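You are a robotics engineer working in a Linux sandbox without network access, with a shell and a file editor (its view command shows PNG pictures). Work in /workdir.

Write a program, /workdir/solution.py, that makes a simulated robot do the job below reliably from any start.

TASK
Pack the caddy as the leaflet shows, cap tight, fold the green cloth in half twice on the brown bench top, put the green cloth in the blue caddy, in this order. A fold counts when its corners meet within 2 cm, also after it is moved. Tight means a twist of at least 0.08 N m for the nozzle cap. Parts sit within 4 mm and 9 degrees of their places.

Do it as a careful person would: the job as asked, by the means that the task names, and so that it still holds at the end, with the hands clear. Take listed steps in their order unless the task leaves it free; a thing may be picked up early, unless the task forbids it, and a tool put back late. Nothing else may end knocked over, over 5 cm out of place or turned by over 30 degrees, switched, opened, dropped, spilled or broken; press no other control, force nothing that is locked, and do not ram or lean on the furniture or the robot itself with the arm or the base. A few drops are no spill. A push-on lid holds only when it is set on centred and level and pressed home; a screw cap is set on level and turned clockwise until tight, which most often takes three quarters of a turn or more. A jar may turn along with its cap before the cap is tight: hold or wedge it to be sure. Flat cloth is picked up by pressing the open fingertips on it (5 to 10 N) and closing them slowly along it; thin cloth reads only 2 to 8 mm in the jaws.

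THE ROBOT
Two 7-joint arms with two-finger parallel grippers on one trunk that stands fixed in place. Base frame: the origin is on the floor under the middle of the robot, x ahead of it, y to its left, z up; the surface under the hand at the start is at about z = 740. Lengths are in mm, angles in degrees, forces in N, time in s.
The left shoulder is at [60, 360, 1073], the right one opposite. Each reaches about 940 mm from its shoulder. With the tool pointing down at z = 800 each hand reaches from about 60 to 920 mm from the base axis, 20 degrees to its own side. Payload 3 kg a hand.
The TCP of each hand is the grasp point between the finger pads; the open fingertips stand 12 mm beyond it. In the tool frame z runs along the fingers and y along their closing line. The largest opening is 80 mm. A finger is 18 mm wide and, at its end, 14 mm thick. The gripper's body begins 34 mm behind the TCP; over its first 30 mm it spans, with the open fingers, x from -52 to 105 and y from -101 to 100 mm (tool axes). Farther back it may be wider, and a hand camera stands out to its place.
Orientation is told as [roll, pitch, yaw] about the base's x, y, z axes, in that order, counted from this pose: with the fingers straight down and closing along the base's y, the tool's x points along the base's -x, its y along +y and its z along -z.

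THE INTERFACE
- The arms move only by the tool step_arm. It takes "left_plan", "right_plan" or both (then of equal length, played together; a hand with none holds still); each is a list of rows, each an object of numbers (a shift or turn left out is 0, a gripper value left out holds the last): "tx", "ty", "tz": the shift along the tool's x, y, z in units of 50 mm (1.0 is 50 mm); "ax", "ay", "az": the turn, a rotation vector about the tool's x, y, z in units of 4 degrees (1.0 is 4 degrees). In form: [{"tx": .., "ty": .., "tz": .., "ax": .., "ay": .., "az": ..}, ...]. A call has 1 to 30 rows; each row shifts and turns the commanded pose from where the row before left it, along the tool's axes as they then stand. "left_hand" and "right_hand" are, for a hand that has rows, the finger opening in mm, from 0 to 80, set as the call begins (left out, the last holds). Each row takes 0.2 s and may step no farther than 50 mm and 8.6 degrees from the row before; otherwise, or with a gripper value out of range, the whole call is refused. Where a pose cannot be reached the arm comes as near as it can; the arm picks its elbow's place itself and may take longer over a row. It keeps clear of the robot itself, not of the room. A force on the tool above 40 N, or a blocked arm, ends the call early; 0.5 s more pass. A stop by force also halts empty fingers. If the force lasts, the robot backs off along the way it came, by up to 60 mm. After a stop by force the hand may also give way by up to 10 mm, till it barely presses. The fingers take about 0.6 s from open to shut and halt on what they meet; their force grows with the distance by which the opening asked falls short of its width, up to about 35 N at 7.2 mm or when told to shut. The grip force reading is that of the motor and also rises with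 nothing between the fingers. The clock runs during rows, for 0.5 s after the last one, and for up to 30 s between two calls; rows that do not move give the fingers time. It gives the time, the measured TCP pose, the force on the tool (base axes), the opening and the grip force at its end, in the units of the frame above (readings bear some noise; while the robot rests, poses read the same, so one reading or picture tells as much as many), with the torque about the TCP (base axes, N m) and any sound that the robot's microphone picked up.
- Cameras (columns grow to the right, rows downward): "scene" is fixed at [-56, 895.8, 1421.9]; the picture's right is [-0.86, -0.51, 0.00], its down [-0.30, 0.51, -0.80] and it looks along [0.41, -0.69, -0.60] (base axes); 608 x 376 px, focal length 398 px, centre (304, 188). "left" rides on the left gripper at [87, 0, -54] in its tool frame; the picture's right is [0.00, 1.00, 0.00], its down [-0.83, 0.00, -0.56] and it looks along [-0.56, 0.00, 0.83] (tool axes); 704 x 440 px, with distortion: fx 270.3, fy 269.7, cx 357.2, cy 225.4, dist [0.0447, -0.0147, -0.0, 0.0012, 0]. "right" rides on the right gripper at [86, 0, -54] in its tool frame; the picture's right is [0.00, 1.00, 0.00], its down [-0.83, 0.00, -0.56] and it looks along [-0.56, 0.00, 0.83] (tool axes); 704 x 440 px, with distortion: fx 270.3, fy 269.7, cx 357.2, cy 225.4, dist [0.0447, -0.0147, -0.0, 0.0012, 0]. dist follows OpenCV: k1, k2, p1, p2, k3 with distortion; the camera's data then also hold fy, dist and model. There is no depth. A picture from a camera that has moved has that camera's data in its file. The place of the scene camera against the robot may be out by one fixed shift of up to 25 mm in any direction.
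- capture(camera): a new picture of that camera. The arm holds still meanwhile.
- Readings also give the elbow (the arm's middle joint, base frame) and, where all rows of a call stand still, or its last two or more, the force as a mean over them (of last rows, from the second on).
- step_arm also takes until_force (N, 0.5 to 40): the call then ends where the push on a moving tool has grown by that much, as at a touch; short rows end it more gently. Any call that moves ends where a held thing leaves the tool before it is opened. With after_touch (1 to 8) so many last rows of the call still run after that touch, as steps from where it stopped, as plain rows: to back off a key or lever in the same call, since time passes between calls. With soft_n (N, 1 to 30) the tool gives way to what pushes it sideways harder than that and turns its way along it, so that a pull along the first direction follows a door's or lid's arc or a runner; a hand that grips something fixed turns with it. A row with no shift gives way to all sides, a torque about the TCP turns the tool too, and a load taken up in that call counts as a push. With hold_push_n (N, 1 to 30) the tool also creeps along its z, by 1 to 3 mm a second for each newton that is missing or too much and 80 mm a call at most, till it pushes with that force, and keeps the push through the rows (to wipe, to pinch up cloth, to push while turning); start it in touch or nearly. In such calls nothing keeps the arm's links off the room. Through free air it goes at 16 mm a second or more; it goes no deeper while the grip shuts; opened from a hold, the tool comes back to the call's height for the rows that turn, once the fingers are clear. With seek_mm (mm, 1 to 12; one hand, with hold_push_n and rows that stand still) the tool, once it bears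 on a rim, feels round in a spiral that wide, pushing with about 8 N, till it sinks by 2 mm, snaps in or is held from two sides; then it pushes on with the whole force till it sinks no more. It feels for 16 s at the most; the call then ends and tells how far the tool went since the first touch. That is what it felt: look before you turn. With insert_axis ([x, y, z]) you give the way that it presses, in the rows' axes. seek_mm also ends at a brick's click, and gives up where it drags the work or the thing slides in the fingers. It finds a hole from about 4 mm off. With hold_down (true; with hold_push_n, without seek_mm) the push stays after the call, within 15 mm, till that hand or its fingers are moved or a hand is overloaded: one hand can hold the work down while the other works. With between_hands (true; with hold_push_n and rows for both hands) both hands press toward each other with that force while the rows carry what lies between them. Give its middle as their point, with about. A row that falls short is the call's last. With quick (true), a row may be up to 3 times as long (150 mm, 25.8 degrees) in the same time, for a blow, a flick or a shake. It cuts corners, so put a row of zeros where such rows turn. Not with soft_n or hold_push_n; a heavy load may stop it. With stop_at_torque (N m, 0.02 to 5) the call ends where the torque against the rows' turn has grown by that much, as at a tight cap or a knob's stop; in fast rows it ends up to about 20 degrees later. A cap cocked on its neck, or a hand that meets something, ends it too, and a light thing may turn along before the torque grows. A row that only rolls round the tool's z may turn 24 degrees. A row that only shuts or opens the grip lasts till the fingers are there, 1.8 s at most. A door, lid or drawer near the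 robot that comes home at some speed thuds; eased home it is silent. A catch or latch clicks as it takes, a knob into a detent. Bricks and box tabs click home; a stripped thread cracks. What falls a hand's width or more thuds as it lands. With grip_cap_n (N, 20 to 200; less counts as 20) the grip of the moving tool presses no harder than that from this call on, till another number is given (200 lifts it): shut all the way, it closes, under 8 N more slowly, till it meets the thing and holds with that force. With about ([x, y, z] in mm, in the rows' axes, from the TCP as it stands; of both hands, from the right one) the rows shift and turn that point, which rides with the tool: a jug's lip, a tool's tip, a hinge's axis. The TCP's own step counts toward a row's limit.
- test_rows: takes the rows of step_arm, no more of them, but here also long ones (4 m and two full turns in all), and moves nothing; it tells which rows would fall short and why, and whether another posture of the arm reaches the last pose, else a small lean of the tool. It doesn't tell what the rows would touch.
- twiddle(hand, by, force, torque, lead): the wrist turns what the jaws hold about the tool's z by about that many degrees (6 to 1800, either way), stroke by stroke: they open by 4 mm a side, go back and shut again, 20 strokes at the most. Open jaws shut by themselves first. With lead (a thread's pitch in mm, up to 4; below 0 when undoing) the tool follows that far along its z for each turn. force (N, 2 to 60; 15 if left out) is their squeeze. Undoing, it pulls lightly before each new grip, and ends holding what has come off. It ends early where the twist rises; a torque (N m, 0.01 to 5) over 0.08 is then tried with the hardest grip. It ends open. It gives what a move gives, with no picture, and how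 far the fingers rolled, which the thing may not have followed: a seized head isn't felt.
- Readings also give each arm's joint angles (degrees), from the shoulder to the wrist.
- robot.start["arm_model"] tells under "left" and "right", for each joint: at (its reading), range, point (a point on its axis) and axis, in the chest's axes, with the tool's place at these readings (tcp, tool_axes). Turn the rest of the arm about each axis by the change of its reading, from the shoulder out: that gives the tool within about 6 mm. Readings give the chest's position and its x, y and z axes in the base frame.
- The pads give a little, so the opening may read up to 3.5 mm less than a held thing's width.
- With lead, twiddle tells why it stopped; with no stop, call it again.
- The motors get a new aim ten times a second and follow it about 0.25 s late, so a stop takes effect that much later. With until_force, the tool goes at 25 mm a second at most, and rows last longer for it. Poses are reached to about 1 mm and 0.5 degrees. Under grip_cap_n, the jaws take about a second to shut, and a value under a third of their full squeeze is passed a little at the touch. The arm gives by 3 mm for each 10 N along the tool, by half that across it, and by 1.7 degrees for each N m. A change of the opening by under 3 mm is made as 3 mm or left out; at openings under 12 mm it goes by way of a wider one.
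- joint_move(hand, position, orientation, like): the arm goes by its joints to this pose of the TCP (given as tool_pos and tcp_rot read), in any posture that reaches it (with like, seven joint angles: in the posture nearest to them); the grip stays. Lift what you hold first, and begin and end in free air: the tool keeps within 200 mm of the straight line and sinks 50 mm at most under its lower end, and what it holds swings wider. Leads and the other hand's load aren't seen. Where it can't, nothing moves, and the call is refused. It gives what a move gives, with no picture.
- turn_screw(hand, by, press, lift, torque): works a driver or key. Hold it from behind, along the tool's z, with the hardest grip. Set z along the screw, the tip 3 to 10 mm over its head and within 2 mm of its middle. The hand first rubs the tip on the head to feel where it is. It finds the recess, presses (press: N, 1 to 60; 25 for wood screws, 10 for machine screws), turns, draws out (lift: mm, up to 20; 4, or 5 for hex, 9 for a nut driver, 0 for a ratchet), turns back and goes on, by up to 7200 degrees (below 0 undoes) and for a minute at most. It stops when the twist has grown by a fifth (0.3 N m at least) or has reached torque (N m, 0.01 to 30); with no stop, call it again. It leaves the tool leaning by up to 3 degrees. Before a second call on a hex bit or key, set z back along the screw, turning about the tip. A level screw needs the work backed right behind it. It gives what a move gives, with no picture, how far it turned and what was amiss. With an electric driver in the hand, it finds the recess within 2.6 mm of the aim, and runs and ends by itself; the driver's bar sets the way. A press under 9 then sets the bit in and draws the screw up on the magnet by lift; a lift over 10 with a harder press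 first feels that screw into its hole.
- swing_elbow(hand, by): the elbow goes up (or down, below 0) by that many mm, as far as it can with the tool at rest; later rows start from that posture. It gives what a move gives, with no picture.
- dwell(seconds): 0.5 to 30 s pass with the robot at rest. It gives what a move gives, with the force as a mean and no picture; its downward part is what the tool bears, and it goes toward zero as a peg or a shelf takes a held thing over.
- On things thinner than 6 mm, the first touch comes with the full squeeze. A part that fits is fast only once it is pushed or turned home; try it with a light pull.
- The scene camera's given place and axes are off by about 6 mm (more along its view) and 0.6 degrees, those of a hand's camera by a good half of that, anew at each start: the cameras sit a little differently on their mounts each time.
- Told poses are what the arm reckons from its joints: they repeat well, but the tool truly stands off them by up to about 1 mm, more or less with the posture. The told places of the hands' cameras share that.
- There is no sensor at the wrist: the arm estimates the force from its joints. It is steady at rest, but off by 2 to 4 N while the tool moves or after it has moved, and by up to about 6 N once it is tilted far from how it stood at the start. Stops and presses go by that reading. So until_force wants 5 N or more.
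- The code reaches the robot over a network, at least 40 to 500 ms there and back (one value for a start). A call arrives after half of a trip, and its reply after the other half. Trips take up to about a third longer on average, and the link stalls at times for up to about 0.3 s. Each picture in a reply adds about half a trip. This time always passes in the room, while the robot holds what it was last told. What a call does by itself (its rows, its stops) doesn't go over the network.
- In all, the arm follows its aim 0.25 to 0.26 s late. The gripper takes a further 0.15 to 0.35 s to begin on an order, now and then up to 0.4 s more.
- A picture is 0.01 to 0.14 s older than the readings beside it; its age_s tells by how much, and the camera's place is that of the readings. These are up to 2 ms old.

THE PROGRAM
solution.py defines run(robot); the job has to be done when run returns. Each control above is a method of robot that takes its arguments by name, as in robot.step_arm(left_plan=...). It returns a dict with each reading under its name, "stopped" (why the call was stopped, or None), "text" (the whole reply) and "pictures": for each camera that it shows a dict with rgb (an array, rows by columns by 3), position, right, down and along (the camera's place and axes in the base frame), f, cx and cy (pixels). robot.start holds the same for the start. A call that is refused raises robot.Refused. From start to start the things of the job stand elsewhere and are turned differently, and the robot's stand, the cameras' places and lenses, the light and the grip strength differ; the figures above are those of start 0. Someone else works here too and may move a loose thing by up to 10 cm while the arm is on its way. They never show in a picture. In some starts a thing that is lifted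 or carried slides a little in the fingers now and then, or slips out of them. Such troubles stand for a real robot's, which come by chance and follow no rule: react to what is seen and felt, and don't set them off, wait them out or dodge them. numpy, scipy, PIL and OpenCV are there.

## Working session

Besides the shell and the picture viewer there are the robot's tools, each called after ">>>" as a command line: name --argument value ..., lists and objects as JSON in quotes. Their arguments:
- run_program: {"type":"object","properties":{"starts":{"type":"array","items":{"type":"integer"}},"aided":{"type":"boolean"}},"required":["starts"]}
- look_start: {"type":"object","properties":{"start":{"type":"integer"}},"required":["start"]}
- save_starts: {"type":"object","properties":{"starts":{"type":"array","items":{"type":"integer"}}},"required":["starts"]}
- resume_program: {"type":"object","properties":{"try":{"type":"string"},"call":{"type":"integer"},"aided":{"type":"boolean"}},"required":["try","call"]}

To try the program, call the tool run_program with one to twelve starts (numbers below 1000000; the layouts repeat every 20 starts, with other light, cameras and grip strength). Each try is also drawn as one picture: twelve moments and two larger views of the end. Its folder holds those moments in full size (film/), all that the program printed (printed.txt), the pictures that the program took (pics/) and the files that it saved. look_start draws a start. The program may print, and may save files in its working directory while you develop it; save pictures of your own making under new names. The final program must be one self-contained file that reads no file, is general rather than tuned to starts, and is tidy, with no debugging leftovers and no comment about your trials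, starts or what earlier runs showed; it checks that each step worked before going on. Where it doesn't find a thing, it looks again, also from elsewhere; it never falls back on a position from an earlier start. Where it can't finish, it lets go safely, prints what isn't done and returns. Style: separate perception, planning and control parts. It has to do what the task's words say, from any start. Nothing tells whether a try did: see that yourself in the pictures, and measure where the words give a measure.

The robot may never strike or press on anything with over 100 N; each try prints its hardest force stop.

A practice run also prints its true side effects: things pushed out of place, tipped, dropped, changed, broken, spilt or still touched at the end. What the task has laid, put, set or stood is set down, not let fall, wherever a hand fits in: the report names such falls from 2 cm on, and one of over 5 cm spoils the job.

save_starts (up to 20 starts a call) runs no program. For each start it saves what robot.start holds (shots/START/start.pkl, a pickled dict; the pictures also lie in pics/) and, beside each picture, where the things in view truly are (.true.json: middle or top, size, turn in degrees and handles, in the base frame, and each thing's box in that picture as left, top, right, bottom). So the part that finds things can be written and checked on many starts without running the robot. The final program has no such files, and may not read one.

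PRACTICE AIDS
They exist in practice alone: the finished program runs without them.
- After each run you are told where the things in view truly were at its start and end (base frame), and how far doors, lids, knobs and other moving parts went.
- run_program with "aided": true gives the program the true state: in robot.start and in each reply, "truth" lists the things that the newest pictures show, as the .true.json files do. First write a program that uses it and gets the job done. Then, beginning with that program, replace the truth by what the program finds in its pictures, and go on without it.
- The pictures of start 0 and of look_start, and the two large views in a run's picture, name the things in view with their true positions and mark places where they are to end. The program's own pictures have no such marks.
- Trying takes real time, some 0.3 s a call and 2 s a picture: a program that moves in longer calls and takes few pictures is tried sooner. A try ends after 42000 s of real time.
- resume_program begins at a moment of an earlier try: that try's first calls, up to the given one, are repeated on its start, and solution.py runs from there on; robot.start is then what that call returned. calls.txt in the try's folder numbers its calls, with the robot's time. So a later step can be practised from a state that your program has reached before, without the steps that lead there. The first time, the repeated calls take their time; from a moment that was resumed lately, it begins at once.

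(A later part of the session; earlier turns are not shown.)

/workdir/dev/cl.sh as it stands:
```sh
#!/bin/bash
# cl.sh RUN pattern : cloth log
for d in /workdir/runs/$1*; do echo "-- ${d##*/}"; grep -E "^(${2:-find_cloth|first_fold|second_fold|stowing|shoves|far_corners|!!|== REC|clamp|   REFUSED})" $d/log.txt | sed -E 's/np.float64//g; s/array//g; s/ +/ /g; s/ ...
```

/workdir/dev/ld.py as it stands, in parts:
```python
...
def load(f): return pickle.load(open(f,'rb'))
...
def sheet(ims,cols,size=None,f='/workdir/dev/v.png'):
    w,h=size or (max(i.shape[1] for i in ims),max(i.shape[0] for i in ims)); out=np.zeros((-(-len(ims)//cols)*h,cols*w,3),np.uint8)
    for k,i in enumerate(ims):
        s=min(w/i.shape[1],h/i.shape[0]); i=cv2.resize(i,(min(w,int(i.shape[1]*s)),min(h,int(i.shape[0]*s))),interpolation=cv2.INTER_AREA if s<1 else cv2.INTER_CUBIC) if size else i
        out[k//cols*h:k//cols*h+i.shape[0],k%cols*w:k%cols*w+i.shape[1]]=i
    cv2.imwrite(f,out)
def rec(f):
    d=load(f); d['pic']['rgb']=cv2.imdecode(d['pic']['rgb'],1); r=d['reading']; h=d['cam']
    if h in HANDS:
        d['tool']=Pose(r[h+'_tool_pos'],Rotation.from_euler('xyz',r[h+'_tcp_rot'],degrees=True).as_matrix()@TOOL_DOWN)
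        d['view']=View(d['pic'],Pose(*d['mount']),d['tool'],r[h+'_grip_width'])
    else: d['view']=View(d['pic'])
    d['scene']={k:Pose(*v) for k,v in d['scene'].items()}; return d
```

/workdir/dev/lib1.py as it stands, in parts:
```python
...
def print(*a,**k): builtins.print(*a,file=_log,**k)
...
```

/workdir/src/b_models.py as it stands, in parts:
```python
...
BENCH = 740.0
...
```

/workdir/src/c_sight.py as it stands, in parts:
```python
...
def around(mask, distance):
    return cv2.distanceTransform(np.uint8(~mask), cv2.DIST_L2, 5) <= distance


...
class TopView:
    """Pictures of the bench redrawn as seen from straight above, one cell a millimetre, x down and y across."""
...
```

```bash
cd /workdir && cat src/d_planning.py
```

```text
# ======================================================================================
# Planning
# ======================================================================================

HANDS = ("right", "left")
WRIST = 207.0
CRUISE = 1050.0
PARKING = {"right": (480, -280, CRUISE), "left": (480, 680, CRUISE)}
BENCH_CLUTTER = 165.0
EASY_POSTURE, EASY_RANGE = vec(0, 20, 0, 110, 0, 75, -45), vec(60, 70, 65, 70, 130, 75, 150)

Route = namedtuple("Route", "cost way joints bones by_rows")


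def stacked(ways, length=30, angle=8):
    """Ways of equally many poses, cut into equally many short steps: places, axes, and the poses' steps."""
    p = np.array([[pose.p for pose in way] for way in ways])
    R = np.array([[pose.R for pose in way] for way in ways])
    places, axes, marks = [p[:, 0]], [R[:, 0]], [0]
    for k in range(1, p.shape[1]):
        shift = p[:, k] - p[:, k - 1]
        twist = Rotation.from_matrix(R[:, k - 1].transpose(0, 2, 1) @ R[:, k]).as_rotvec()
        count = int(max(norm(shift, axis=1).max() / length, np.degrees(norm(twist, axis=1).max()) / angle)) + 1
        for share in np.arange(1, count + 1) / count:
            places.append(p[:, k - 1] + shift * share)
            axes.append(R[:, k - 1] @ Rotation.from_rotvec(twist * share).as_matrix())
        marks.append(len(places) - 1)
    return np.array(places), np.array(axes), marks


class Arm:
    """An arm's kinematics, for many postures at a time."""

    def __init__(self, start, hand):
        model = start["arm_model"][hand]
        chest = Pose(start["chest position"], np.array(start["chest axes"]).T)
        self.at = np.array(model["at"])
        self.low, self.high = np.array(model["range"]).T
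        self.points, self.axes = chest @ model["point"], unit(np.array(model["axis"])) @ chest.R.T
        self.tool = chest @ Pose(model["tcp"], np.array(model["tool_axes"]).T)
        self.shoulder = self.points[1]
        self.cross = np.array([np.cross(np.eye(3), axis) for axis in self.axes])

    def chain(self, joints):
        """The tool's places and axes, and the joints' points and axes."""
        angle = np.radians(joints - self.at).T[..., None, None]
        turns = np.eye(3) + np.sin(angle) * self.cross[:, None] + (1 - np.cos(angle)) * (self.cross @ self.cross)[:, None]
        R, shift, points, axes = np.broadcast_to(np.eye(3), turns[0].shape), 0, [], []
        for point, axis, one in zip(self.points, self.axes, turns):
            points.append(R @ point + shift)
            axes.append(R @ axis)
            R = R @ one
            shift = points[-1] - R @ point
        return R @ self.tool.p + shift, R @ self.tool.R, np.stack(points, 1), np.stack(axes, 1)

    def correction(self, joints, p, R, free, damping=1e-4):
        """The least change of the free joints toward the poses, and how far off they are."""
        place, frame, points, axes = self.chain(joints)
        twist = np.cross(frame, R, axis=1).sum(2) / 2
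        past = np.einsum("nij,nij->n", frame, R) < 1
        twist[past] = unit(twist[past] + 1e-6)
        error = np.hstack([(p - place) / 500, twist])
        slopes = np.concatenate([np.cross(axes, place[:, None] - points) / 500, axes], 2) * free[..., None]
        pull = np.linalg.solve(slopes.transpose(0, 2, 1) @ slopes + damping * np.eye(6), error[..., None])
        return np.degrees((slopes @ pull)[..., 0]), np.abs(error).max(1)

    def postures(self, p, R):
        """Various postures that reach each of the poses, and the pose that each belongs to."""
        seeds = np.array([(-0.7 * swing, 25, swing, 125, roll, 50, 0)
                          for swing in (0, -20, 20, -40, 40, -65, 65) for roll in (0, 110, -110)], float)
        owner = np.repeat(np.arange(len(p)), len(seeds))
        p, R, joints = p[owner], R[owner], np.tile(seeds, (len(p), 1))
        joints[:, 0] += heading((p - WRIST * R[..., 2] - self.shoulder).T)
        joints[:, 6] = wrap(heading(np.einsum("nij,ni->jn", self.chain(joints)[1], R[..., 0])) + 45) - 45
        free = np.tile(np.arange(7) != 2, (len(p), 1))
        for _ in range(16):
            change, error = self.correction(joints, p, R, free, 5e-4)
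            change *= 30 / np.maximum(np.abs(change).max(1, keepdims=True), 30)
            joints = np.clip(joints + change, self.low, self.high)
        good = error < 2e-3
        keep = np.unique(np.c_[owner, (joints / 8).round()][good], axis=0, return_index=True)[1]
        return joints[good][keep], owner[good][keep]

    def bones(self, joints):
        """Points along the arm's middle line, from its foot to the hand."""
        place, frame, points, _ = self.chain(joints)
        knots = [points[:, 0] - UP * 300, points[:, 0], points[:, 3], points[:, 4]]
        line = [a + (b - a) * share for a, b in zip(knots, knots[1:]) for share in (0, 0.25, 0.5, 0.75)]
        return np.stack(line + [points[:, 4], place - frame[..., 2] * WRIST, place - frame[..., 2] * 140], 1)

    def follow(self, joints, places, axes):
        """How the joints go when rows lead the tool through the poses, and how awkward that is."""
        path, stuck, lost = [], 0, False
        for p, R in zip(places, axes):
            free = np.ones(joints.shape, bool)
            for k in range(4):
                if k < 3 or not free.all():
                    change, error = self.correction(joints, p, R, free)
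                    free &= (joints + change > self.low) & (joints + change < self.high)
                    joints = np.clip(joints + change, self.low, self.high)
            camera = p + R @ vec(100, 0, -68) - self.shoulder
            lost = lost | (error > 6e-3) | (norm(camera[:, :2], axis=1) < 116)
            stuck = stuck + ~free.all(1)
            path.append(joints)
        path = np.array(path)
        margin = np.minimum(np.minimum(path - self.low, self.high - path).min((0, 2)), 25)
        speed = np.abs(np.diff(path, axis=0, prepend=path[:1])).max((0, 2))
        elbow = self.chain(path[::3].reshape(-1, 7))[2][:, 3, 2].reshape(-1, len(joints)).min(0)
        twisted = np.maximum(np.abs(path - EASY_POSTURE) - EASY_RANGE, 0).sum(2).max(0)
        cost = (twisted / 4 + 2 * stuck + 2 * np.maximum(12 - margin, 0) + 0.2 * (25 - margin) + 0.7 * np.maximum(speed - 15, 0)
                + np.maximum(1200 - elbow, 0) / 15 + np.maximum(50 - path[..., 3].min(0), 0) / 2)
        return path, np.where(lost, np.inf, cost)

    def routes(self, ways, now, tool, by_rows_only=False):
        """For each way, the postures to go it in, best first; entered by rows from the present one, or by joints."""
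        places, axes, marks = stacked(ways)
        lead = stacked([[tool, way[0]] for way in ways])
        path, entry = self.follow(np.tile(now, (len(ways), 1)), *lead[:2])
        either_way = [np.trace(tool.R.T @ way[0].R) < -0.97 for way in ways]
        joints, owner, entry = path[-1], np.arange(len(ways)), np.where(either_way, np.inf, entry / 4)
        if not by_rows_only:
            others, owners = self.postures(places[0], axes[0])
            joints, owner = np.vstack([joints, others]), np.concatenate([owner, owners])
            entry = np.concatenate([entry, 2 + np.abs(others[:, 2]) / 30 + np.abs(others - now).max(1) / 100])
        path, cost = self.follow(joints, places[:, owner], axes[:, owner])
        cost, found = cost + entry, [[] for _ in ways]
        for k in np.argsort(cost)[:np.isfinite(cost).sum()]:
            if len(found[owner[k]]) < 8:
                bones = self.bones(path[marks, k])
                found[owner[k]].append(Route(cost[k], ways[owner[k]], joints[k], bones, k < len(ways)))
        return found

    def strain(self, pose):
        """A quick guess at how awkward a pose is for the arm."""
        reach = pose.back(WRIST).p - self.shoulder
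        return max(380 - norm(reach), norm(reach) - 720, 0) / 10


class Obstacles:
    """Points on everything that the hand and arm must keep off."""

    def __init__(self, clouds, caddy):
        self.points, self.into_caddy = np.vstack(clouds), caddy.inverse()
        self.tree = cKDTree(self.points)

    def gap(self, shape, pose, floor=True):
        """The room between a shape and the obstacles, counted up to 20 mm; a level top may be all but touched."""
        gap, into = 20.0, pose.inverse()
        for solid in shape.solids:
            corners = pose @ solid.corners
            low, high = corners.min(0) - gap, corners.max(0) + gap
            near = self.points[self.points[:, 2] > low[2] + (gap - 0.7) * (solid.colour == "pad")]
            gap = solid.distance(into @ near[((near > low) & (near < high)).all(1)]).min(initial=gap)
            if floor:
                x, y, z = (self.into_caddy @ corners).T
                height = (z - FLOOR * ((np.abs(x) < 125) & (np.abs(y) < 142))).min()
                gap = min(gap, height + 7 if height > 0.3 else -1)
            if gap < 0:
                break
        return gap

    def least_gap(self, shape, poses):
        """The least room over the poses, leaving the bench aside."""
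        gap = 20.0
        for pose in poses:
            if gap >= 0 and self.tree.query(pose @ shape.points, distance_upper_bound=40)[0].min() < 40:
                gap = min(gap, self.gap(shape, pose, floor=False))
        return gap

    def arm_gap(self, bones):
        points = bones[:, 8:14].reshape(-1, 3)
        return min(self.tree.query(points)[0].min(), points[:, 2].min() - BENCH) - 65


def crowding(gap):
    return np.inf if gap < 2 else max(11 - gap, 0) ** 2 / 8


Stance = namedtuple("Stance", "cost frame tool opening")
Transfer = namedtuple("Transfer", "cost grasp pick place route")

STAND_OFF = 70
DEAD_END = 120


def by_cost(options):
    return sorted(options, key=lambda option: option.cost)


def hub(pose):
    """Free air from which to begin a way."""
    wrist = pose.back(WRIST).p
    return pose.at_height(CRUISE) + X * (np.clip(wrist[0], 450, 580) - wrist[0])


def aloft(tool, load=None):
    """The tool raised till it, and the points of its load, clear all that stands on the bench."""
    points = hand_shape(80).corners if load is None else np.vstack([hand_shape(80).corners, load])
    return tool + UP * max(BENCH + BENCH_CLUTTER - (tool @ points)[:, 2].min(), 0)


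def way_in(tool):
    return [aloft(tool.back(STAND_OFF)), tool.back(STAND_OFF), tool]


def way_out(tool):
    return [tool.back(45), aloft(tool.back(45)), hub(tool.back(45))]


def load_of(part, grasp):
    return grasp.pose.inverse() @ part.shape.corners


def makeshift_grasps(part, rest):
    """Any grasps, from above, in which the pads meet the resting part on opposite sides."""
    points, found = rest @ part.shape.points, []
    top = points[:, 2].max()
    heights = {max(top - depth, BENCH + 13.5) for depth in (15, 8, -3, -6)}
    for yaw, tilt, side, z in itertools.product(range(0, 360, 10), (0, 15, -15, 30, -30), (0, 4, -4), heights):
        tool = Pose(rest @ part.heart, tool_axes(yaw, tilt)).at_height(z) @ Pose(X * side)
        x, y, depth = (tool.inverse() @ points).T
        pad, core = (np.abs(x) < 9) & (depth < 12), (np.abs(x) < 7) & (depth < 10.5)
        if core.sum() < 10 or np.ptp(y[pad]) > min(np.ptp(y[core]) + 1.2, 66):
            continue
        low, high = y[core].min(), y[core].max()
        first, second = (np.c_[x, depth][core & (np.abs(y - end) < 0.8)] for end in (low, high))
        if norm(first[:, None] - second, axis=2).min() < 0.35 * (high - low):
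            cost = 3 + abs(side) / 2 + max(z + 15 - top, 0) / 4
            found.append(Grasp(rest.inverse() @ tool @ Pose(Y * (low + high) / 2), high - low, cost, True))
    return found


class PartPlanner:
    """Finds how one arm can take a part from one place to another."""

    def __init__(self, arm, joints, tool, obstacles, part, failed=()):
        self.arm, self.joints, self.tool, self.obstacles, self.part = arm, joints, tool, obstacles, part
        self.failed = failed

    def stance(self, frame, grasp, slacks):
        """The hand at a grasp of the part in this frame, opened by the best of the slacks; None without room."""
        tool = frame @ grasp.pose
        if abs(tool.R[2, 1]) > (0.4 if grasp.makeshift else 0.1) or tool.R[2, 2] > 0.1 or self.arm.strain(tool) > 20:
            return None
        best, lean = None, np.degrees(np.arccos(min(-tool.R[2, 2], 1)))
        shunned = sum(len(tool.steps_to(pose, 25, 25)) == 1 for pose in self.failed)
        for k, slack in enumerate(slacks):
            opening, gap = round(grasp.width + slack), 20
            for pose in (tool, tool.back(22), tool.back(45), tool + UP * 28):
                gap = min(gap, self.obstacles.gap(hand_shape(opening), pose)) if gap >= 2 else gap
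            cost = self.arm.strain(tool) + lean / 12 + crowding(gap) + 3 * k + 12 * shunned
            if cost < (best.cost if best else np.inf):
                best = Stance(cost, frame, tool, opening)
            if gap > 7:
                break
        return best

    def stances(self, frame, twins, grasps, slacks):
        """By grasp, the stances in which the hand has room."""
        found = {grasp: [stance for twin in twins if (stance := self.stance(frame @ twin, grasp, slacks))]
                 for grasp in grasps}
        return {grasp: stances for grasp, stances in found.items() if stances}

    def picks(self, rest, grasps=None):
        return self.stances(rest, self.part.twins, self.part.grasps if grasps is None else grasps, (18, 8))

    def places(self, goal, grasps=None):
        return self.stances(goal, self.part.twins, self.part.grasps if grasps is None else grasps, (9,))

    def makeshift_picks(self, rest):
        picks = self.stances(rest, [Pose()], makeshift_grasps(self.part, rest), (14, 7))
        return dict(sorted(picks.items(), key=lambda item: item[0].cost + item[1][0].cost)[:12])

    @staticmethod
    def pairs(picks, places):
        found = []
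        for grasp in places:
            for pick, place in itertools.product(picks.get(grasp, ()), places[grasp]):
                swing = norm(rotation_vector(pick.tool.R.T @ place.tool.R))
                found.append(Transfer(grasp.cost + pick.cost + place.cost + swing / 60, grasp, pick, place, None))
        return by_cost(found)

    def way(self, transfer):
        pick, place, load = transfer.pick.tool, transfer.place.tool, load_of(self.part, transfer.grasp)
        before = way_in(pick)
        return [hub(before[0])] + before + [aloft(pick, load), aloft(place, load), place] + way_out(place)

    def routed(self, transfers, batch=40, batches=5):
        """Those of the transfers that the arm can do, best first."""
        found = []
        for first in range(0, min(len(transfers), batch * batches), batch):
            some = transfers[first:first + batch]
            for transfer, routes in zip(some, self.arm.routes([self.way(t) for t in some], self.joints, self.tool)):
                route = next((route for route in routes if self.obstacles.arm_gap(route.bones) > 0), None)
                if route:
                    found.append(transfer._replace(cost=transfer.cost + route.cost, route=route))
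            if found and min(transfer.cost for transfer in found) < some[-1].cost + 10:
                break
        return by_cost(found)

    def rests_at(self, spot):
        """The ways in which the part can lie at a spot with room all round."""
        stops = [Pose(spot, turn(UP, yaw)) @ rest for rest in self.part.rests for yaw in self.part.yaws(rest, 30)]
        return [stop for stop in stops if self.obstacles.gap(self.part.shape, stop + UP * 4) > 7]

    def direct(self, rest, goal):
        picks = self.picks(rest)
        return self.routed(self.pairs(picks, self.places(goal, picks)))

    def aside(self, rest, spots, goal):
        """Transfers to a free spot from where the part is best taken anew for its goal; their costs count both."""
        picks, places = self.picks(rest), self.places(goal)
        cramped = min((stance.cost for stances in picks.values() for stance in stances), default=np.inf) > 7
        makeshifts = self.makeshift_picks(rest) if cramped else {}
        options, found = [], []
        for spot in spots:
            for stop in self.rests_at(spot):
                firsts = self.pairs(picks, self.places(stop, picks))[:4]
                twin = max(self.part.twins, key=lambda twin: (stop @ twin).R[2] @ rest.R[2])
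                if (stop @ twin).R[2] @ rest.R[2] > 0.7:
                    firsts += self.pairs(makeshifts, self.stances(stop, [twin], makeshifts, (9,)))[:2]
                if firsts:
                    onward = self.pairs(self.picks(stop, places), places)
                    options.append((by_cost(firsts)[0].cost + (onward[0].cost if onward else DEAD_END), firsts, onward))
            if sum(guess < 35 for guess, _, _ in options) > 8:
                break
        for guess, firsts, onward in sorted(options, key=lambda option: option[0])[:30]:
            if len(found) > 3 and found[0].cost < guess + 8:
                break
            firsts = self.routed(firsts)
            onward = self.routed(onward, batches=1) if firsts else []
            extra = onward[0].cost if onward else DEAD_END
            found = by_cost(found + [first._replace(cost=first.cost + extra) for first in firsts])
        return found


def viewpoint(arm, eye, yaw, target):
    """The tool pose that puts the hand's camera as near to the eye as is comfortable, with the target in sight."""
    eye = np.array(eye, float)
    for _ in range(4):
        slant = np.degrees(np.arctan2((target - eye) @ direction(yaw), eye[2] - target[2]))
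        tool = Pose(eye, tool_axes(yaw, np.clip(slant - 25, -34, 25))) @ Pose(-CAMERA)
        reach = flat(tool.back(WRIST).p - arm.shoulder)
        shift = unit(reach) * (np.clip(norm(reach), 350, 660) - norm(reach))
        eye += shift
    return tool + shift
```

```bash
cd /workdir && cat dev/t18.py dev/ld.py dev/sub.py; grep -nE "^(SHEET|STRIP|PACKET|BENCH|DROOP|COMPARTMENT|FLOOR|PARKING|INSERT_TOP)" src/*.py; for s in 263 267; do echo == $s; grep -n "RECOVER\|!!" runs/047_start$s/log.txt; done; tail -22 runs/047_start263/log.txt | cut -c1-330
```

```text
exec(open('/workdir/dev/ld.py').read())
ims=[]
for run in sorted(glob.glob('runs/046_start*')):
    last=None
    for f in sorted(glob.glob(run+'/v*.pkl')):
        w=load(f)['where']
        if 'find_cloth' in w: last=f
        if 'clamp>confirm' in w:
            d=rec(f); a=TopView([rec(last)['view']],BENCH+3); b=TopView([d['view']],BENCH+3); p=d['tool'].p+(100,66,0)
            x,y=(p-a.ORIGIN)[:2].astype(int)-150; x=max(x,0)
            print(f,[(round(around(a.green,t)[b.green&a.seen].mean(),2)) for t in (4,6,8)],(b.green&a.seen).sum())
            im=np.uint8(np.dstack([a.green*255,b.green*255,b.seen*80]))[x:x+400,y:y+300]; ims+=[im,np.uint8(d['view'].rgb[...,::-1])]
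sheet(ims[:8],4,(400,330))
import glob,pickle,os,sys,time
for _f in sorted(glob.glob('/workdir/src/[a-y]_*.py')): exec(compile(open(_f).read(),_f,'exec'))
np.set_printoptions(precision=2,suppress=True,linewidth=200)
def load(f): return pickle.load(open(f,'rb'))
def draw(view,items,scale=3,crop=True,pad=15):
    im=cv2.resize(view.rgb[...,::-1].clip(0,255).astype(np.uint8),None,fx=scale,fy=scale,interpolation=cv2.INTER_CUBIC); allp=[]
    for shape,pose in items:
        e=shape.visible_edges(pose.inverse()@view.pose.p); P=pose@e.points; P=P[view.shows(P)] if len(P) else P
        if not len(P): continue
        px=view.pixels(P); allp.append(px)
        for u in (px+.5)*scale-.5: cv2.circle(im,tuple(int(round(a*8)) for a in u),8,(0,255,0),-1,cv2.LINE_AA,3)
    if crop and allp:
        a=np.vstack(allp); lo=np.maximum(a.min(0)-pad,0)*scale; hi=(a.max(0)+pad)*scale; im=im[int(lo[1]):int(hi[1]),int(lo[0]):int(hi[0])]
    return im
def sheet(ims,cols,size=None,f='/workdir/dev/v.png'):
    w,h=size or (max(i.shape[1] for i in ims),max(i.shape[0] for i in ims)); out=np.zeros((-(-len(ims)//cols)*h,cols*w,3),np.uint8)
    for k,i in enumerate(ims):
        s=min(w/i.shape[1],h/i.shape[0]); i=cv2.resize(i,(min(w,int(i.shape[1]*s)),min(h,int(i.shape[0]*s))),interpolation=cv2.INTER_AREA if s<1 else cv2.INTER_CUBIC) if size else i
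        out[k//cols*h:k//cols*h+i.shape[0],k%cols*w:k%cols*w+i.shape[1]]=i
    cv2.imwrite(f,out)
def rec(f):
    d=load(f); d['pic']['rgb']=cv2.imdecode(d['pic']['rgb'],1); r=d['reading']; h=d['cam']
    if h in HANDS:
        d['tool']=Pose(r[h+'_tool_pos'],Rotation.from_euler('xyz',r[h+'_tcp_rot'],degrees=True).as_matrix()@TOOL_DOWN)
        d['view']=View(d['pic'],Pose(*d['mount']),d['tool'],r[h+'_grip_width'])
    else: d['view']=View(d['pic'])
    d['scene']={k:Pose(*v) for k,v in d['scene'].items()}; return d
def sub(f,a,b):
    s=open(f).read(); assert s.count(a)==1,(f,a[:60],s.count(a)); open(f,'w').write(s.replace(a,b))
A,B,C,D,E,F,G,Z=['/workdir/src/%s.py'%n for n in('a_geometry','b_models','c_perception','d_planning','e_control','f_packing','g_folding','z_run')]
def between(f,a,b,new):
    s=open(f).read(); i=s.index(a); j=s.index(b,i) if b else len(s); open(f,'w').write(s[:i]+new+s[j:])
T='/workdir/src/d_two_hands.py'; S='/workdir/src/c_sight.py'
src/b_models.py:6:BENCH = 740.0
src/b_models.py:212:FLOOR, INSERT_TOP, WALL_TOP = 6.0, 30.0, 42.0
src/b_models.py:225:COMPARTMENT = vec(0, 35, FLOOR)
src/b_models.py:235:SHEET, STRIP, PACKET = vec(400, 320), vec(400, 160), vec(200, 160)
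src/b_models.py:236:DROOP = 0.47
src/c_perception.py:6:BENCH_CHROMA = (0.21, 0.13)
src/d_planning.py:9:PARKING = {"right": (480, -280, CRUISE), "left": (480, 680, CRUISE)}
src/d_planning.py:10:BENCH_CLUTTER = 165.0
src/g_folding.py:9:STRIP_PRESSES = [(abs(x + 30) / 8, Pose(X * x)) for x in (-30, -70, 10)]
src/g_folding.py:10:PACKET_PRESSES = [(abs(x) / 3 + abs(y) / 6, Pose((x, y, 0), turn(UP, 90))) for x in (0, -20) for y in (0, 30, -30)]
== 263
139:!! find_cloth Trouble the arm found no way there
140:== RECOVER
156:!! find_cloth Trouble the arm found no way there
157:== RECOVER
== 267
89:== RECOVER
152:!! find_cloth Trouble the arm found no way there
153:== RECOVER
!! find_cloth Trouble the arm found no way there
== RECOVER
   #111 step_ t277(1130) grip  r [478.8, -279.2, 1049.9] [-0.3, -0.3, 0.2] F[0.5, 0.2, -0.6] w60.4 q[20, -20, -9, 143, -4, 57, 14] l [481.7, 5.1, 1049.5] [0.3, 44.7, 90.2] F[0.8, 1.9, 2.7] w59.6 q[-8, -6, 41, 134, 67, 44, 75] 
   #112 step_ t278(1132) withdraw  r [478.8, -279.2, 1049.9] [-0.3, -0.3, 0.2] F[0.8, 0.1, -0.6] w60.4 q[20, -20, -9, 143, -4, 57, 14] 
   #113 step_ t279(1134) withdraw  l [481.7, 5.0, 1049.5] [0.3, 44.7, 90.2] F[0.7, 1.9, 2.6] w59.6 q[-8, -6, 41, 134, 67, 44, 75] 
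   #114 step_ t280(1136) withdraw  l [481.7, 5.1, 1049.5] [0.3, 44.7, 90.2] F[0.8, 1.9, 2.6] w59.6 q[-8, -6, 41, 134, 67, 44, 75] 
   REFUSED joint_move it found no way there; nothing moved
   #115 step_ t282(1139) withdraw  l [481.7, 5.0, 1049.5] [0.3, 44.7, 90.2] F[0.7, 1.9, 2.6] w59.6 q[-8, -6, 41, 134, 67, 44, 75] 
   REFUSED joint_move it found no way there; nothing moved
   #116 step_ t283(1142) withdraw  l [481.7, 5.0, 1049.5] [0.3, 44.7, 90.2] F[0.8, 1.9, 2.6] w59.6 q[-8, -6, 41, 134, 67, 44, 75] 
   REFUSED joint_move it found no way there; nothing moved
   #117 step_ t284(1144) withdraw  l [481.7, 5.0, 1049.5] [0.3, 44.7, 90.2] F[0.8, 1.8, 2.6] w59.6 q[-8, -6, 41, 134, 67, 44, 75] 
   REFUSED joint_move it found no way there; nothing moved
   #118 step_ t286(1147) withdraw  l [481.7, 5.0, 1049.5] [0.3, 44.7, 90.2] F[0.8, 1.9, 2.6] w59.6 q[-8, -6, 41, 134, 67, 44, 75] 
   REFUSED joint_move it found no way there; nothing moved
   #119 step_ t287(1150) withdraw  l [481.7, 5.0, 1049.5] [0.3, 44.7, 90.2] F[0.7, 1.9, 2.6] w59.6 q[-8, -6, 41, 134, 67, 44, 75] 
   REFUSED joint_move it found no way there; nothing moved
!! find_cloth Trouble the arm found no way there
== RECOVER
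   #120 step_ t289(1153) grip  r [478.8, -279.2, 1049.9] [-0.3, -0.3, 0.2] F[0.3, 0.1, -0.8] w60.4 q[20, -20, -9, 143, -4, 57, 14] l [481.7, 5.0, 1049.5] [0.3, 44.7, 90.2] F[0.9, 1.9, 2.6] w59.6 q[-8, -6, 41, 134, 67, 44, 75] 
   #121 step_ t290(1155) withdraw  r [478.8, -279.2, 1049.9] [-0.3, -0.3, 0.2] F[0.4, 0.0, -0.7] w60.4 q[20, -20, -9, 143, -4, 57, 14] 
   #122 step_ t291(1156) withdraw  l [481.7, 5.0, 1049.5] [0.3, 44.7, 90.2] F[0.8, 1.9, 2.6] w59.6 q[-8, -6, 41, 134, 67, 44, 75] 
```

```bash
cd /workdir && cat > dev/t18.py <<'EOF'
exec(open('/workdir/dev/ld.py').read())
ims=[]
for run in sorted(glob.glob('runs/%s_start*'%sys.argv[1])):
    last=None
    for f in sorted(glob.glob(run+'/v*.pkl')):
        w=load(f)['where']
        if 'find_cloth' in w: last=f
        if 'confirm' in w and 'stow' in w:
            d=rec(f); a=TopView([rec(last)['view']],BENCH+4); b=TopView([d['view']],BENCH+4); p=d['tool'].p+((100,66,0) if 'clamp>' in w else 0)
            x,y=np.maximum((p-a.ORIGIN)[:2].astype(int)-150,0); 
            now=(b.green&a.seen)[x:x+300,y:y+300]
            print(f[5:],w[-20:],[(round(float(around(a.green,t)[x:x+300,y:y+300][now].mean()),2)) for t in (4,8,12)],now.sum(),d['tool'].p)
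            if 'clamp>' in w or around(a.green,4)[x:x+300,y:y+300][now].mean()<.9:
                im=np.uint8(np.dstack([a.green*255,b.green*255,b.seen*80]))[x:x+400,y:y+300]; ims+=[im,np.uint8(d['view'].rgb[...,::-1])]
sheet(ims[:18],6,(300,240))
EOF
OMP_NUM_THREADS=1 timeout 550 python3 dev/t18.py 047
```

```text
047_start260/v022.pkl g>shove>confirm>look [0.93, 0.99, 1.0] 15134 [510.1 409.5 835.3]
047_start261/v018.pkl g>shove>confirm>look [0.92, 0.99, 1.0] 14620 [620.7 227.9 836.4]
047_start261/v020.pkl g>shove>confirm>look [0.95, 0.99, 1.0] 15708 [467.7 331.6 836.9]
047_start261/v022.pkl g>clamp>confirm>look [0.75, 0.85, 0.9] 4742 [375.6 200.8 844.7]
047_start261/v024.pkl g>clamp>confirm>look [0.74, 0.84, 0.89] 4801 [375.2 200.5 844.6]
047_start263/v018.pkl g>shove>confirm>look [0.9, 0.96, 0.99] 14193 [617.5 285.2 836.3]
047_start263/v020.pkl g>shove>confirm>look [0.96, 1.0, 1.0] 14585 [416.5 276.3 835.9]
047_start263/v022.pkl g>clamp>confirm>look [0.69, 0.86, 0.93] 8084 [326.3 139.  843.9]
047_start264/v018.pkl g>shove>confirm>look [0.91, 0.99, 1.0] 14246 [557.7 307.1 836. ]
047_start264/v020.pkl g>shove>confirm>look [0.94, 0.99, 1.0] 13199 [557.1 303.8 840.8]
047_start264/v022.pkl g>clamp>confirm>look [0.67, 0.81, 0.86] 6509 [273.5 224.3 844.7]
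047_start264/v024.pkl g>clamp>confirm>look [0.67, 0.81, 0.86] 6557 [272.8 224.  845.8]
047_start267/v018.pkl g>shove>confirm>look [0.88, 0.96, 0.99] 14817 [601.2 307.  835.8]
047_start267/v020.pkl g>shove>confirm>look [0.9, 0.98, 1.0] 14776 [599.1 307.6 835.6]
047_start267/v022.pkl g>shove>confirm>look [0.91, 0.99, 1.0] 10689 [601.1 273.6 837.7]
047_start267/v024.pkl g>clamp>confirm>look [0.81, 0.91, 0.96] 6096 [274.7 193.9 843.7]
047_start269/v018.pkl g>shove>confirm>look [0.89, 0.96, 0.99] 15412 [585.8 270.3 835.9]
047_start269/v020.pkl g>shove>confirm>look [0.89, 0.96, 0.99] 15366 [585.2 270.6 835.7]
047_start272/v018.pkl g>shove>confirm>look [0.93, 0.99, 1.0] 15153 [565.2 298.8 835.6]
047_start272/v020.pkl g>shove>confirm>look [0.9, 0.98, 0.99] 11985 [566.1 298.8 838.6]
047_start272/v022.pkl g>clamp>confirm>look [0.68, 0.76, 0.81] 5846 [275.2 221.7 844.5]
047_start272/v024.pkl g>clamp>confirm>look [0.67, 0.75, 0.81] 5664 [275.  222.5 843.7]
047_start274/v018.pkl g>shove>confirm>look [0.88, 0.95, 0.98] 14864 [666.3 163.4 836.1]
047_start274/v020.pkl g>shove>confirm>look [0.91, 0.96, 0.99] 14886 [665.  162.4 836.4]
047_start274/v022.pkl g>shove>confirm>look [0.91, 0.95, 0.96] 15231 [522.8 262.1 836. ]
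047_start274/v024.pkl g>clamp>confirm>look [0.68, 0.79, 0.82] 8274 [427.1 132.8 844.4]
```

View /workdir/dev/v.png

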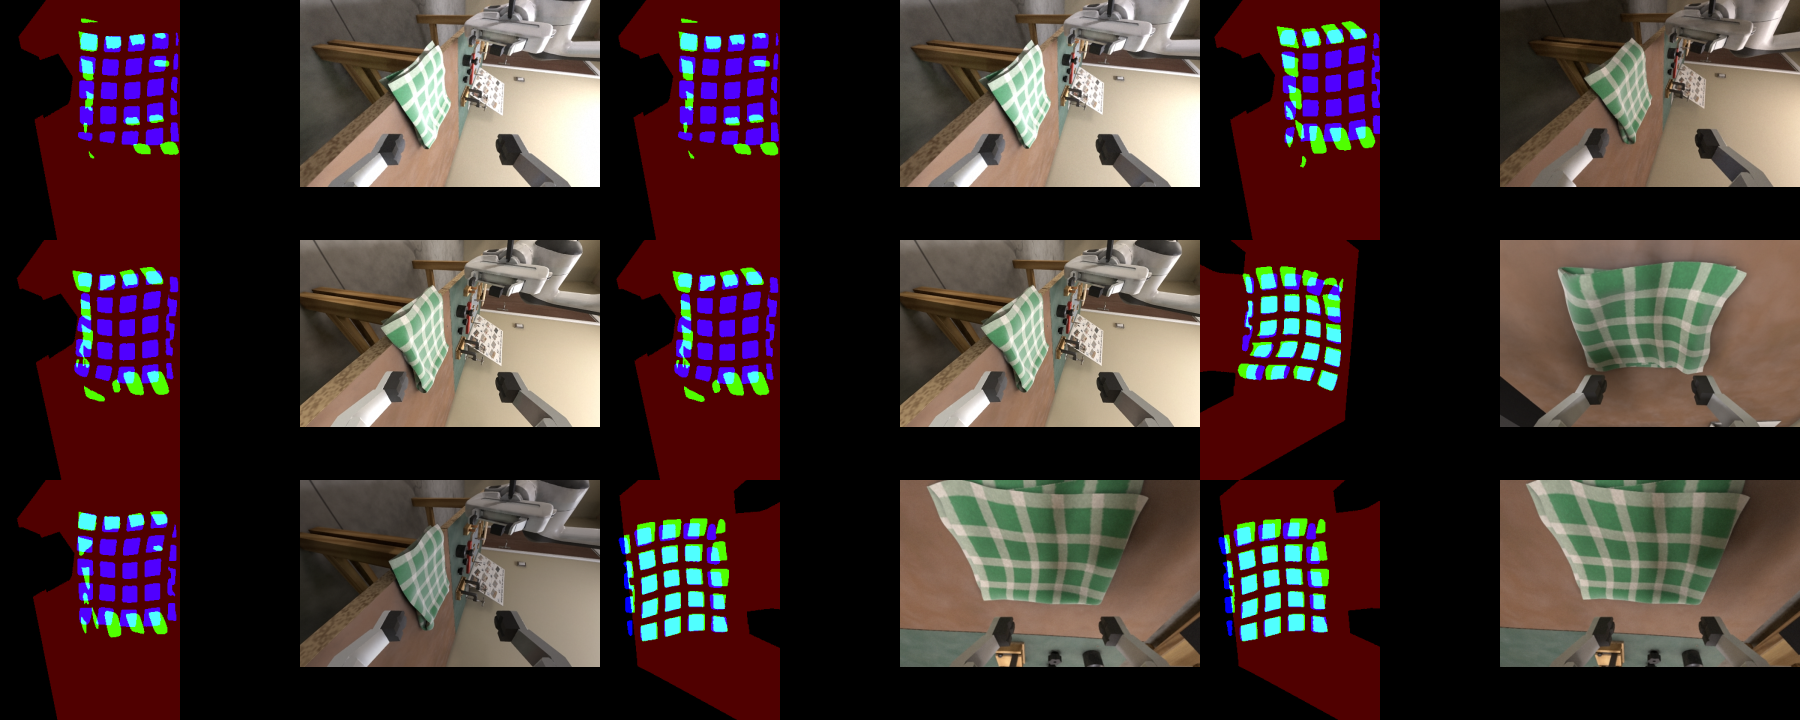

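```bash
cd /workdir && W=230 dev/cl.sh 047_start260 'find_cloth|second_fold|stowing|shoves|!!' 's/ own .*\]\] (FOLD1|SPREAD)/ \1/; s/ full [0-9.]+//'; cat dev/t16.py; W=250 dev/cl.sh 047_start26[37] 'find_cloth|stowing|shoves|clamp|!!' 's/ full [0-9.]+//' | tail -24
```

```text
-- 047_start260
find_cloth size [404.5 325.5] centre [483.1 325 ] head -6.6 err [[3,-4],[1,-1],[4,-4],[3,1]] own [[299,512,741],[262,192,741],[662,142,741],[698,461,741]] 
find_cloth size [417.7 170.3] centre [508.3 224 ] head 0.1 err [[-6,-4],[23,-17]] FOLD1 [[7,-5],[5,-3]] 
second_fold c71 n150 [280 440] r54(-89,-45)[566 299 765] l17(90,-45)[576 421 765] 
shoves c12 right (0,0)->(1,0) to [419 364 0] 1 
find_cloth size [386.7 164.7] centre [424.3 358.6] head -1.7 err [[8,-4],[5,-3]] FOLD1 [[-6,-5],[6,-3]] 
shoves c14 right (-1,18)->(4,18) to [418 379 0] 5 
find_cloth size [395.3 165.2] centre [424.4 371.2] head 0.7 err [[-1,-4],[5,-2]] FOLD1 [[5,-3],[6,-3]] 
shoves c15 right (0,18)->(5,18) to [418 382 0] 5 
find_cloth size [394.9 164.5] centre [426.4 380.1] head 3.7 err [[-1,-3],[6,-2]] FOLD1 [[5,-3],[6,-3]] 
second_fold c75 n150 [279 446] r52(-89,-45)[566 298 765] l22(90,-45)[576 420 765] 
find_cloth size [205.1 170.5] centre [510.4 409.3] head -0.0 err [[3,-3]] SPREAD 21.8 [[6,-4,2],[4,12,12],[1,12,16]] 
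stowing c74 n83 [309 469] r58(-89,-24)[367 -72 784] l15(90,-50)[367 44 784] 
shoves c28 left (-90,0)->(91,0) to [510 409 0] -179 
find_cloth size [209.5 173.8] centre [515.7 408.3] head -179.4 err [[-3,1]] SPREAD 16.8 [[-5,3,2],[-5,-13,5],[-5,-13,7]] 
shoves NONE 
find_cloth size [208.6 173.6] centre [515.1 408.8] head -179.4 err [[-3,1]] SPREAD 16.8 [[-5,3,2],[-5,-13,5],[-5,-13,7]] 
shoves NONE 
exec(open('/workdir/dev/ld.py').read())
import json
class RR: pass
dd=lambda T:'(%d,%d)'%(wrap(heading(T.R[:,1])-90),round(np.degrees(np.arctan2(-T.R[2,0],-T.R[2,2]))))
class Fake(Cloth):
    def __init__(s,c):
        s.corners=c; length,width=(sum(key[k]*p for key,p in c.items())/2 for k in (0,1)); s.centre=sum(c.values())/4; s.ahead=unit(length+np.cross(width,UP))
def rect(c,size,a): return Fake({(e,s):flat(c)+direction(a)*e*size[0]/2+direction(a+90)*s*size[1]/2 for e in(-1,1) for s in(-1,1)})
def setup(n):
    r=RR(); r.start=load('shots/%d/start.pkl'%n); t=json.load(open('shots/%d/pics/000_scene.true.json'%n)); t=t['things'] if isinstance(t,dict) else t
    t={x['name']:x for x in t}; sc=Scene(); LAY=[(420,-60),(570,-110),(570,-110),(520,-110),(470,-160),(520,-160),(520,-60),(470,-210),(520,-110),(520,-210),(570,-210),(570,-210),(470,-110),(570,-160),(620,-160),(570,-60),(470,-110),(520,-210),(470,-110),(520,-160)]
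    cx,cy=LAY[n]; sc.poses['caddy']=Pose((cx,cy,740))
    for k in PARTS: sc.poses[k]=sc.seat(k)
    sc.poses['leaflet']=Pose((cx+277,cy-130,740))
    F=Folder(Body(r),sc); F.bench=Bench(cx-175,cy+658); own=flat(t['green cloth']['own_corners']); m=own.mean(0)
    return F,Fake({(e,s):own[np.argmax((own-m)@(e/400,s/320,0))] for e in(-1,1) for s in(-1,1)}),cx,cy
def sd(d,k): return 'NONE' if not d else 'c%.0f n%d %s '%(d[0].cost,len(d),np.round(d[0].label) if d[0].label else '')+' '.join('%s%.0f%s%s'%(h[0],r.cost,dd(r.way[k]),r.way[k].p.round().astype(int)) for h,r in d[0].routes.items())
def ss(s): return 'NONE' if not s else 'c%.0f %s %s->%s to %s %.0f'%(s[0].cost,s[0].hand,dd(s[0].route.way[1]),dd(s[0].route.way[-1]),s[0].after.p.round(),heading(s[0].after.R[:,0]))
if __name__=='__main__':
  for n in map(int,sys.argv[1:]):
    F,c,cx,cy=setup(n); P=F.planner(); t=time.time(); T=lambda:'%.0fs'%(time.time()-t)
    d=P.first_fold(c); print(n,(cx,cy),c.centre.round(),round(heading(c.ahead)),'F1',sd(d,2),T())
    x=(d[0].routes['left'].way[8].p+d[0].routes['right'].way[8].p)/2 if d else vec(cx+35,cy+355,0)
    d=P.second_fold(P.edge_places(),True); print('   F2',sd(d,9),T())
    if not d: continue
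    y=np.mean(d[0].label); print('   S1',ss(P.shoves(rect(x-Y*70,STRIP,0),0,vec(cx-175-34+200,y,0),STRIP_PRESSES)),T()); px=d[0].routes['left'].way[9].p[0]-60
    d=P.stowing(P.edge_places(),True); print('   ST',sd(d,13),T())
    if not d: continue
    print('   S2',ss(P.shoves(rect(vec(px,y,0),PACKET,0),180,vec(cx-175-34+100,np.mean(d[0].label),0),PACKET_PRESSES)),T())
    print('   ST',sd(P.stowing([d[0].label]),13),T())
    s=P.shoves(rect(vec(px,y,0),PACKET,0),180,vec(cx-175-34+100,np.mean(d[0].label),0),PACKET_PRESSES)
    for _ in range(2):
        if not s or s[0].after.p[0]<cx-175-34+101: break
        a=heading(s[0].after.R[:,0]); s=P.shoves(rect(s[0].after.p,PACKET,a),wrap(180-a),vec(cx-175-34+100,np.mean(d[0].label),0),PACKET_PRESSES); print('   S3',ss(s))
find_cloth size [206.7 168.8] centre [416.9 276.2] head -176.9 err [[-4,7]] own [[311,339,740],[316,346,733],[329,350,743],[335,347,741]] SPREAD 25.3 [[-5,-7,7],[19,1,8],[13,4,10]] 
shoves c2 right (93,0)->(91,0) to [413 274 0] -179 
find_cloth size [205.7 169.7] centre [414.1 273.2] head -178.8 err [[-4,9]] own [[308,339,725],[316,345,716],[330,351,738],[336,347,739]] SPREAD 32.3 [[-8,-6,9],[14,6,22],[20,2,23]] 
stowing c29 n142 [183 354] r20(-90,-24)[ 466 -121 784] l9(89,-45)[466 6 784] 
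clamp w [4.0,3.8] own [[302,334,757],[306,337,753],[329,346,754],[336,343,752]] 
!! find_cloth Trouble the arm found no way there
!! find_cloth Trouble the arm found no way there
-- 047_start267
find_cloth size [403.8 324.9] centre [565.2 161.5] head 2.2 err [[2,-2],[4,1],[4,-5],[4,-1]] own [[352,316,741],[369,-5,741],[771,11,741],[755,332,741]] 
find_cloth size [408 163.6] centre [532.5 111.8] head -0.3 err [[-4,-3],[4,-6]] own [[321,40,741],[329,32,741],[730,37,743],[723,42,741]] FOLD1 [[7,-5]] 
shoves c4 right (0,0)->(1,0) to [467 296 0] 1 
find_cloth size [400.6 163.2] centre [469.8 291.4] head 1.0 err [[4,-3],[4,-5]] own [[275,217,714],[273,209,728],[661,218,743],[655,223,741]] FOLD1 [[-2,-8],[6,-5]] 
clamp w [2.7,2.7] own [[276,231,746],[269,211,753],[661,218,743],[655,223,741]] 
find_cloth size [200.9 166 ] centre [601.9 307.8] head -4.9 err [[6,-11]] own [[684,228,756],[688,230,747],[674,227,743],[669,231,741]] SPREAD 21.4 [[5,-4,2],[19,-1,6],[15,-3,15]] 
stowing c56 n76 [240 400] r38(-90,-24)[ 416 -221 784] l18(89,-50)[ 416 -105 784] 
shoves c25 left (-94,0)->(90,0) to [602 308 0] -180 
find_cloth size [200.9 165.7] centre [600.6 307.9] head -5.0 err [[5,-11]] own [[684,228,756],[688,230,747],[674,227,743],[669,231,741]] SPREAD 21.4 [[5,-4,2],[19,-1,6],[15,-3,15]] 
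shoves c25 left (-95,0)->(90,0) to [601 308 0] -180 
find_cloth size [208.5 164.3] centre [601.2 302.3] head -178.3 err [[1,5]] own [[495,374,748],[489,373,741],[519,382,743],[525,378,741]] SPREAD 36.3 [[36,5,0],[30,9,2],[6,1,7]] 
shoves c21 right (91,27)->(88,27) to [367 318 0] 179 
find_cloth size [207.6 167.7] centre [370.6 321.1] head 177.9 err [[4,11]] own [[267,396,738],[271,394,721],[291,402,743],[297,398,741]] SPREAD 33.0 [[-4,2,17],[26,4,20],[20,8,22]] 
stowing c52 n117 [238 407] r38(-90,-24)[ 416 -225 784] l13(89,-45)[ 416 -100 784] 
clamp w [3.6,2.7] own [[268,396,755],[270,386,751],[293,403,743],[298,399,741]] 
!! find_cloth Trouble the arm found no way there
```

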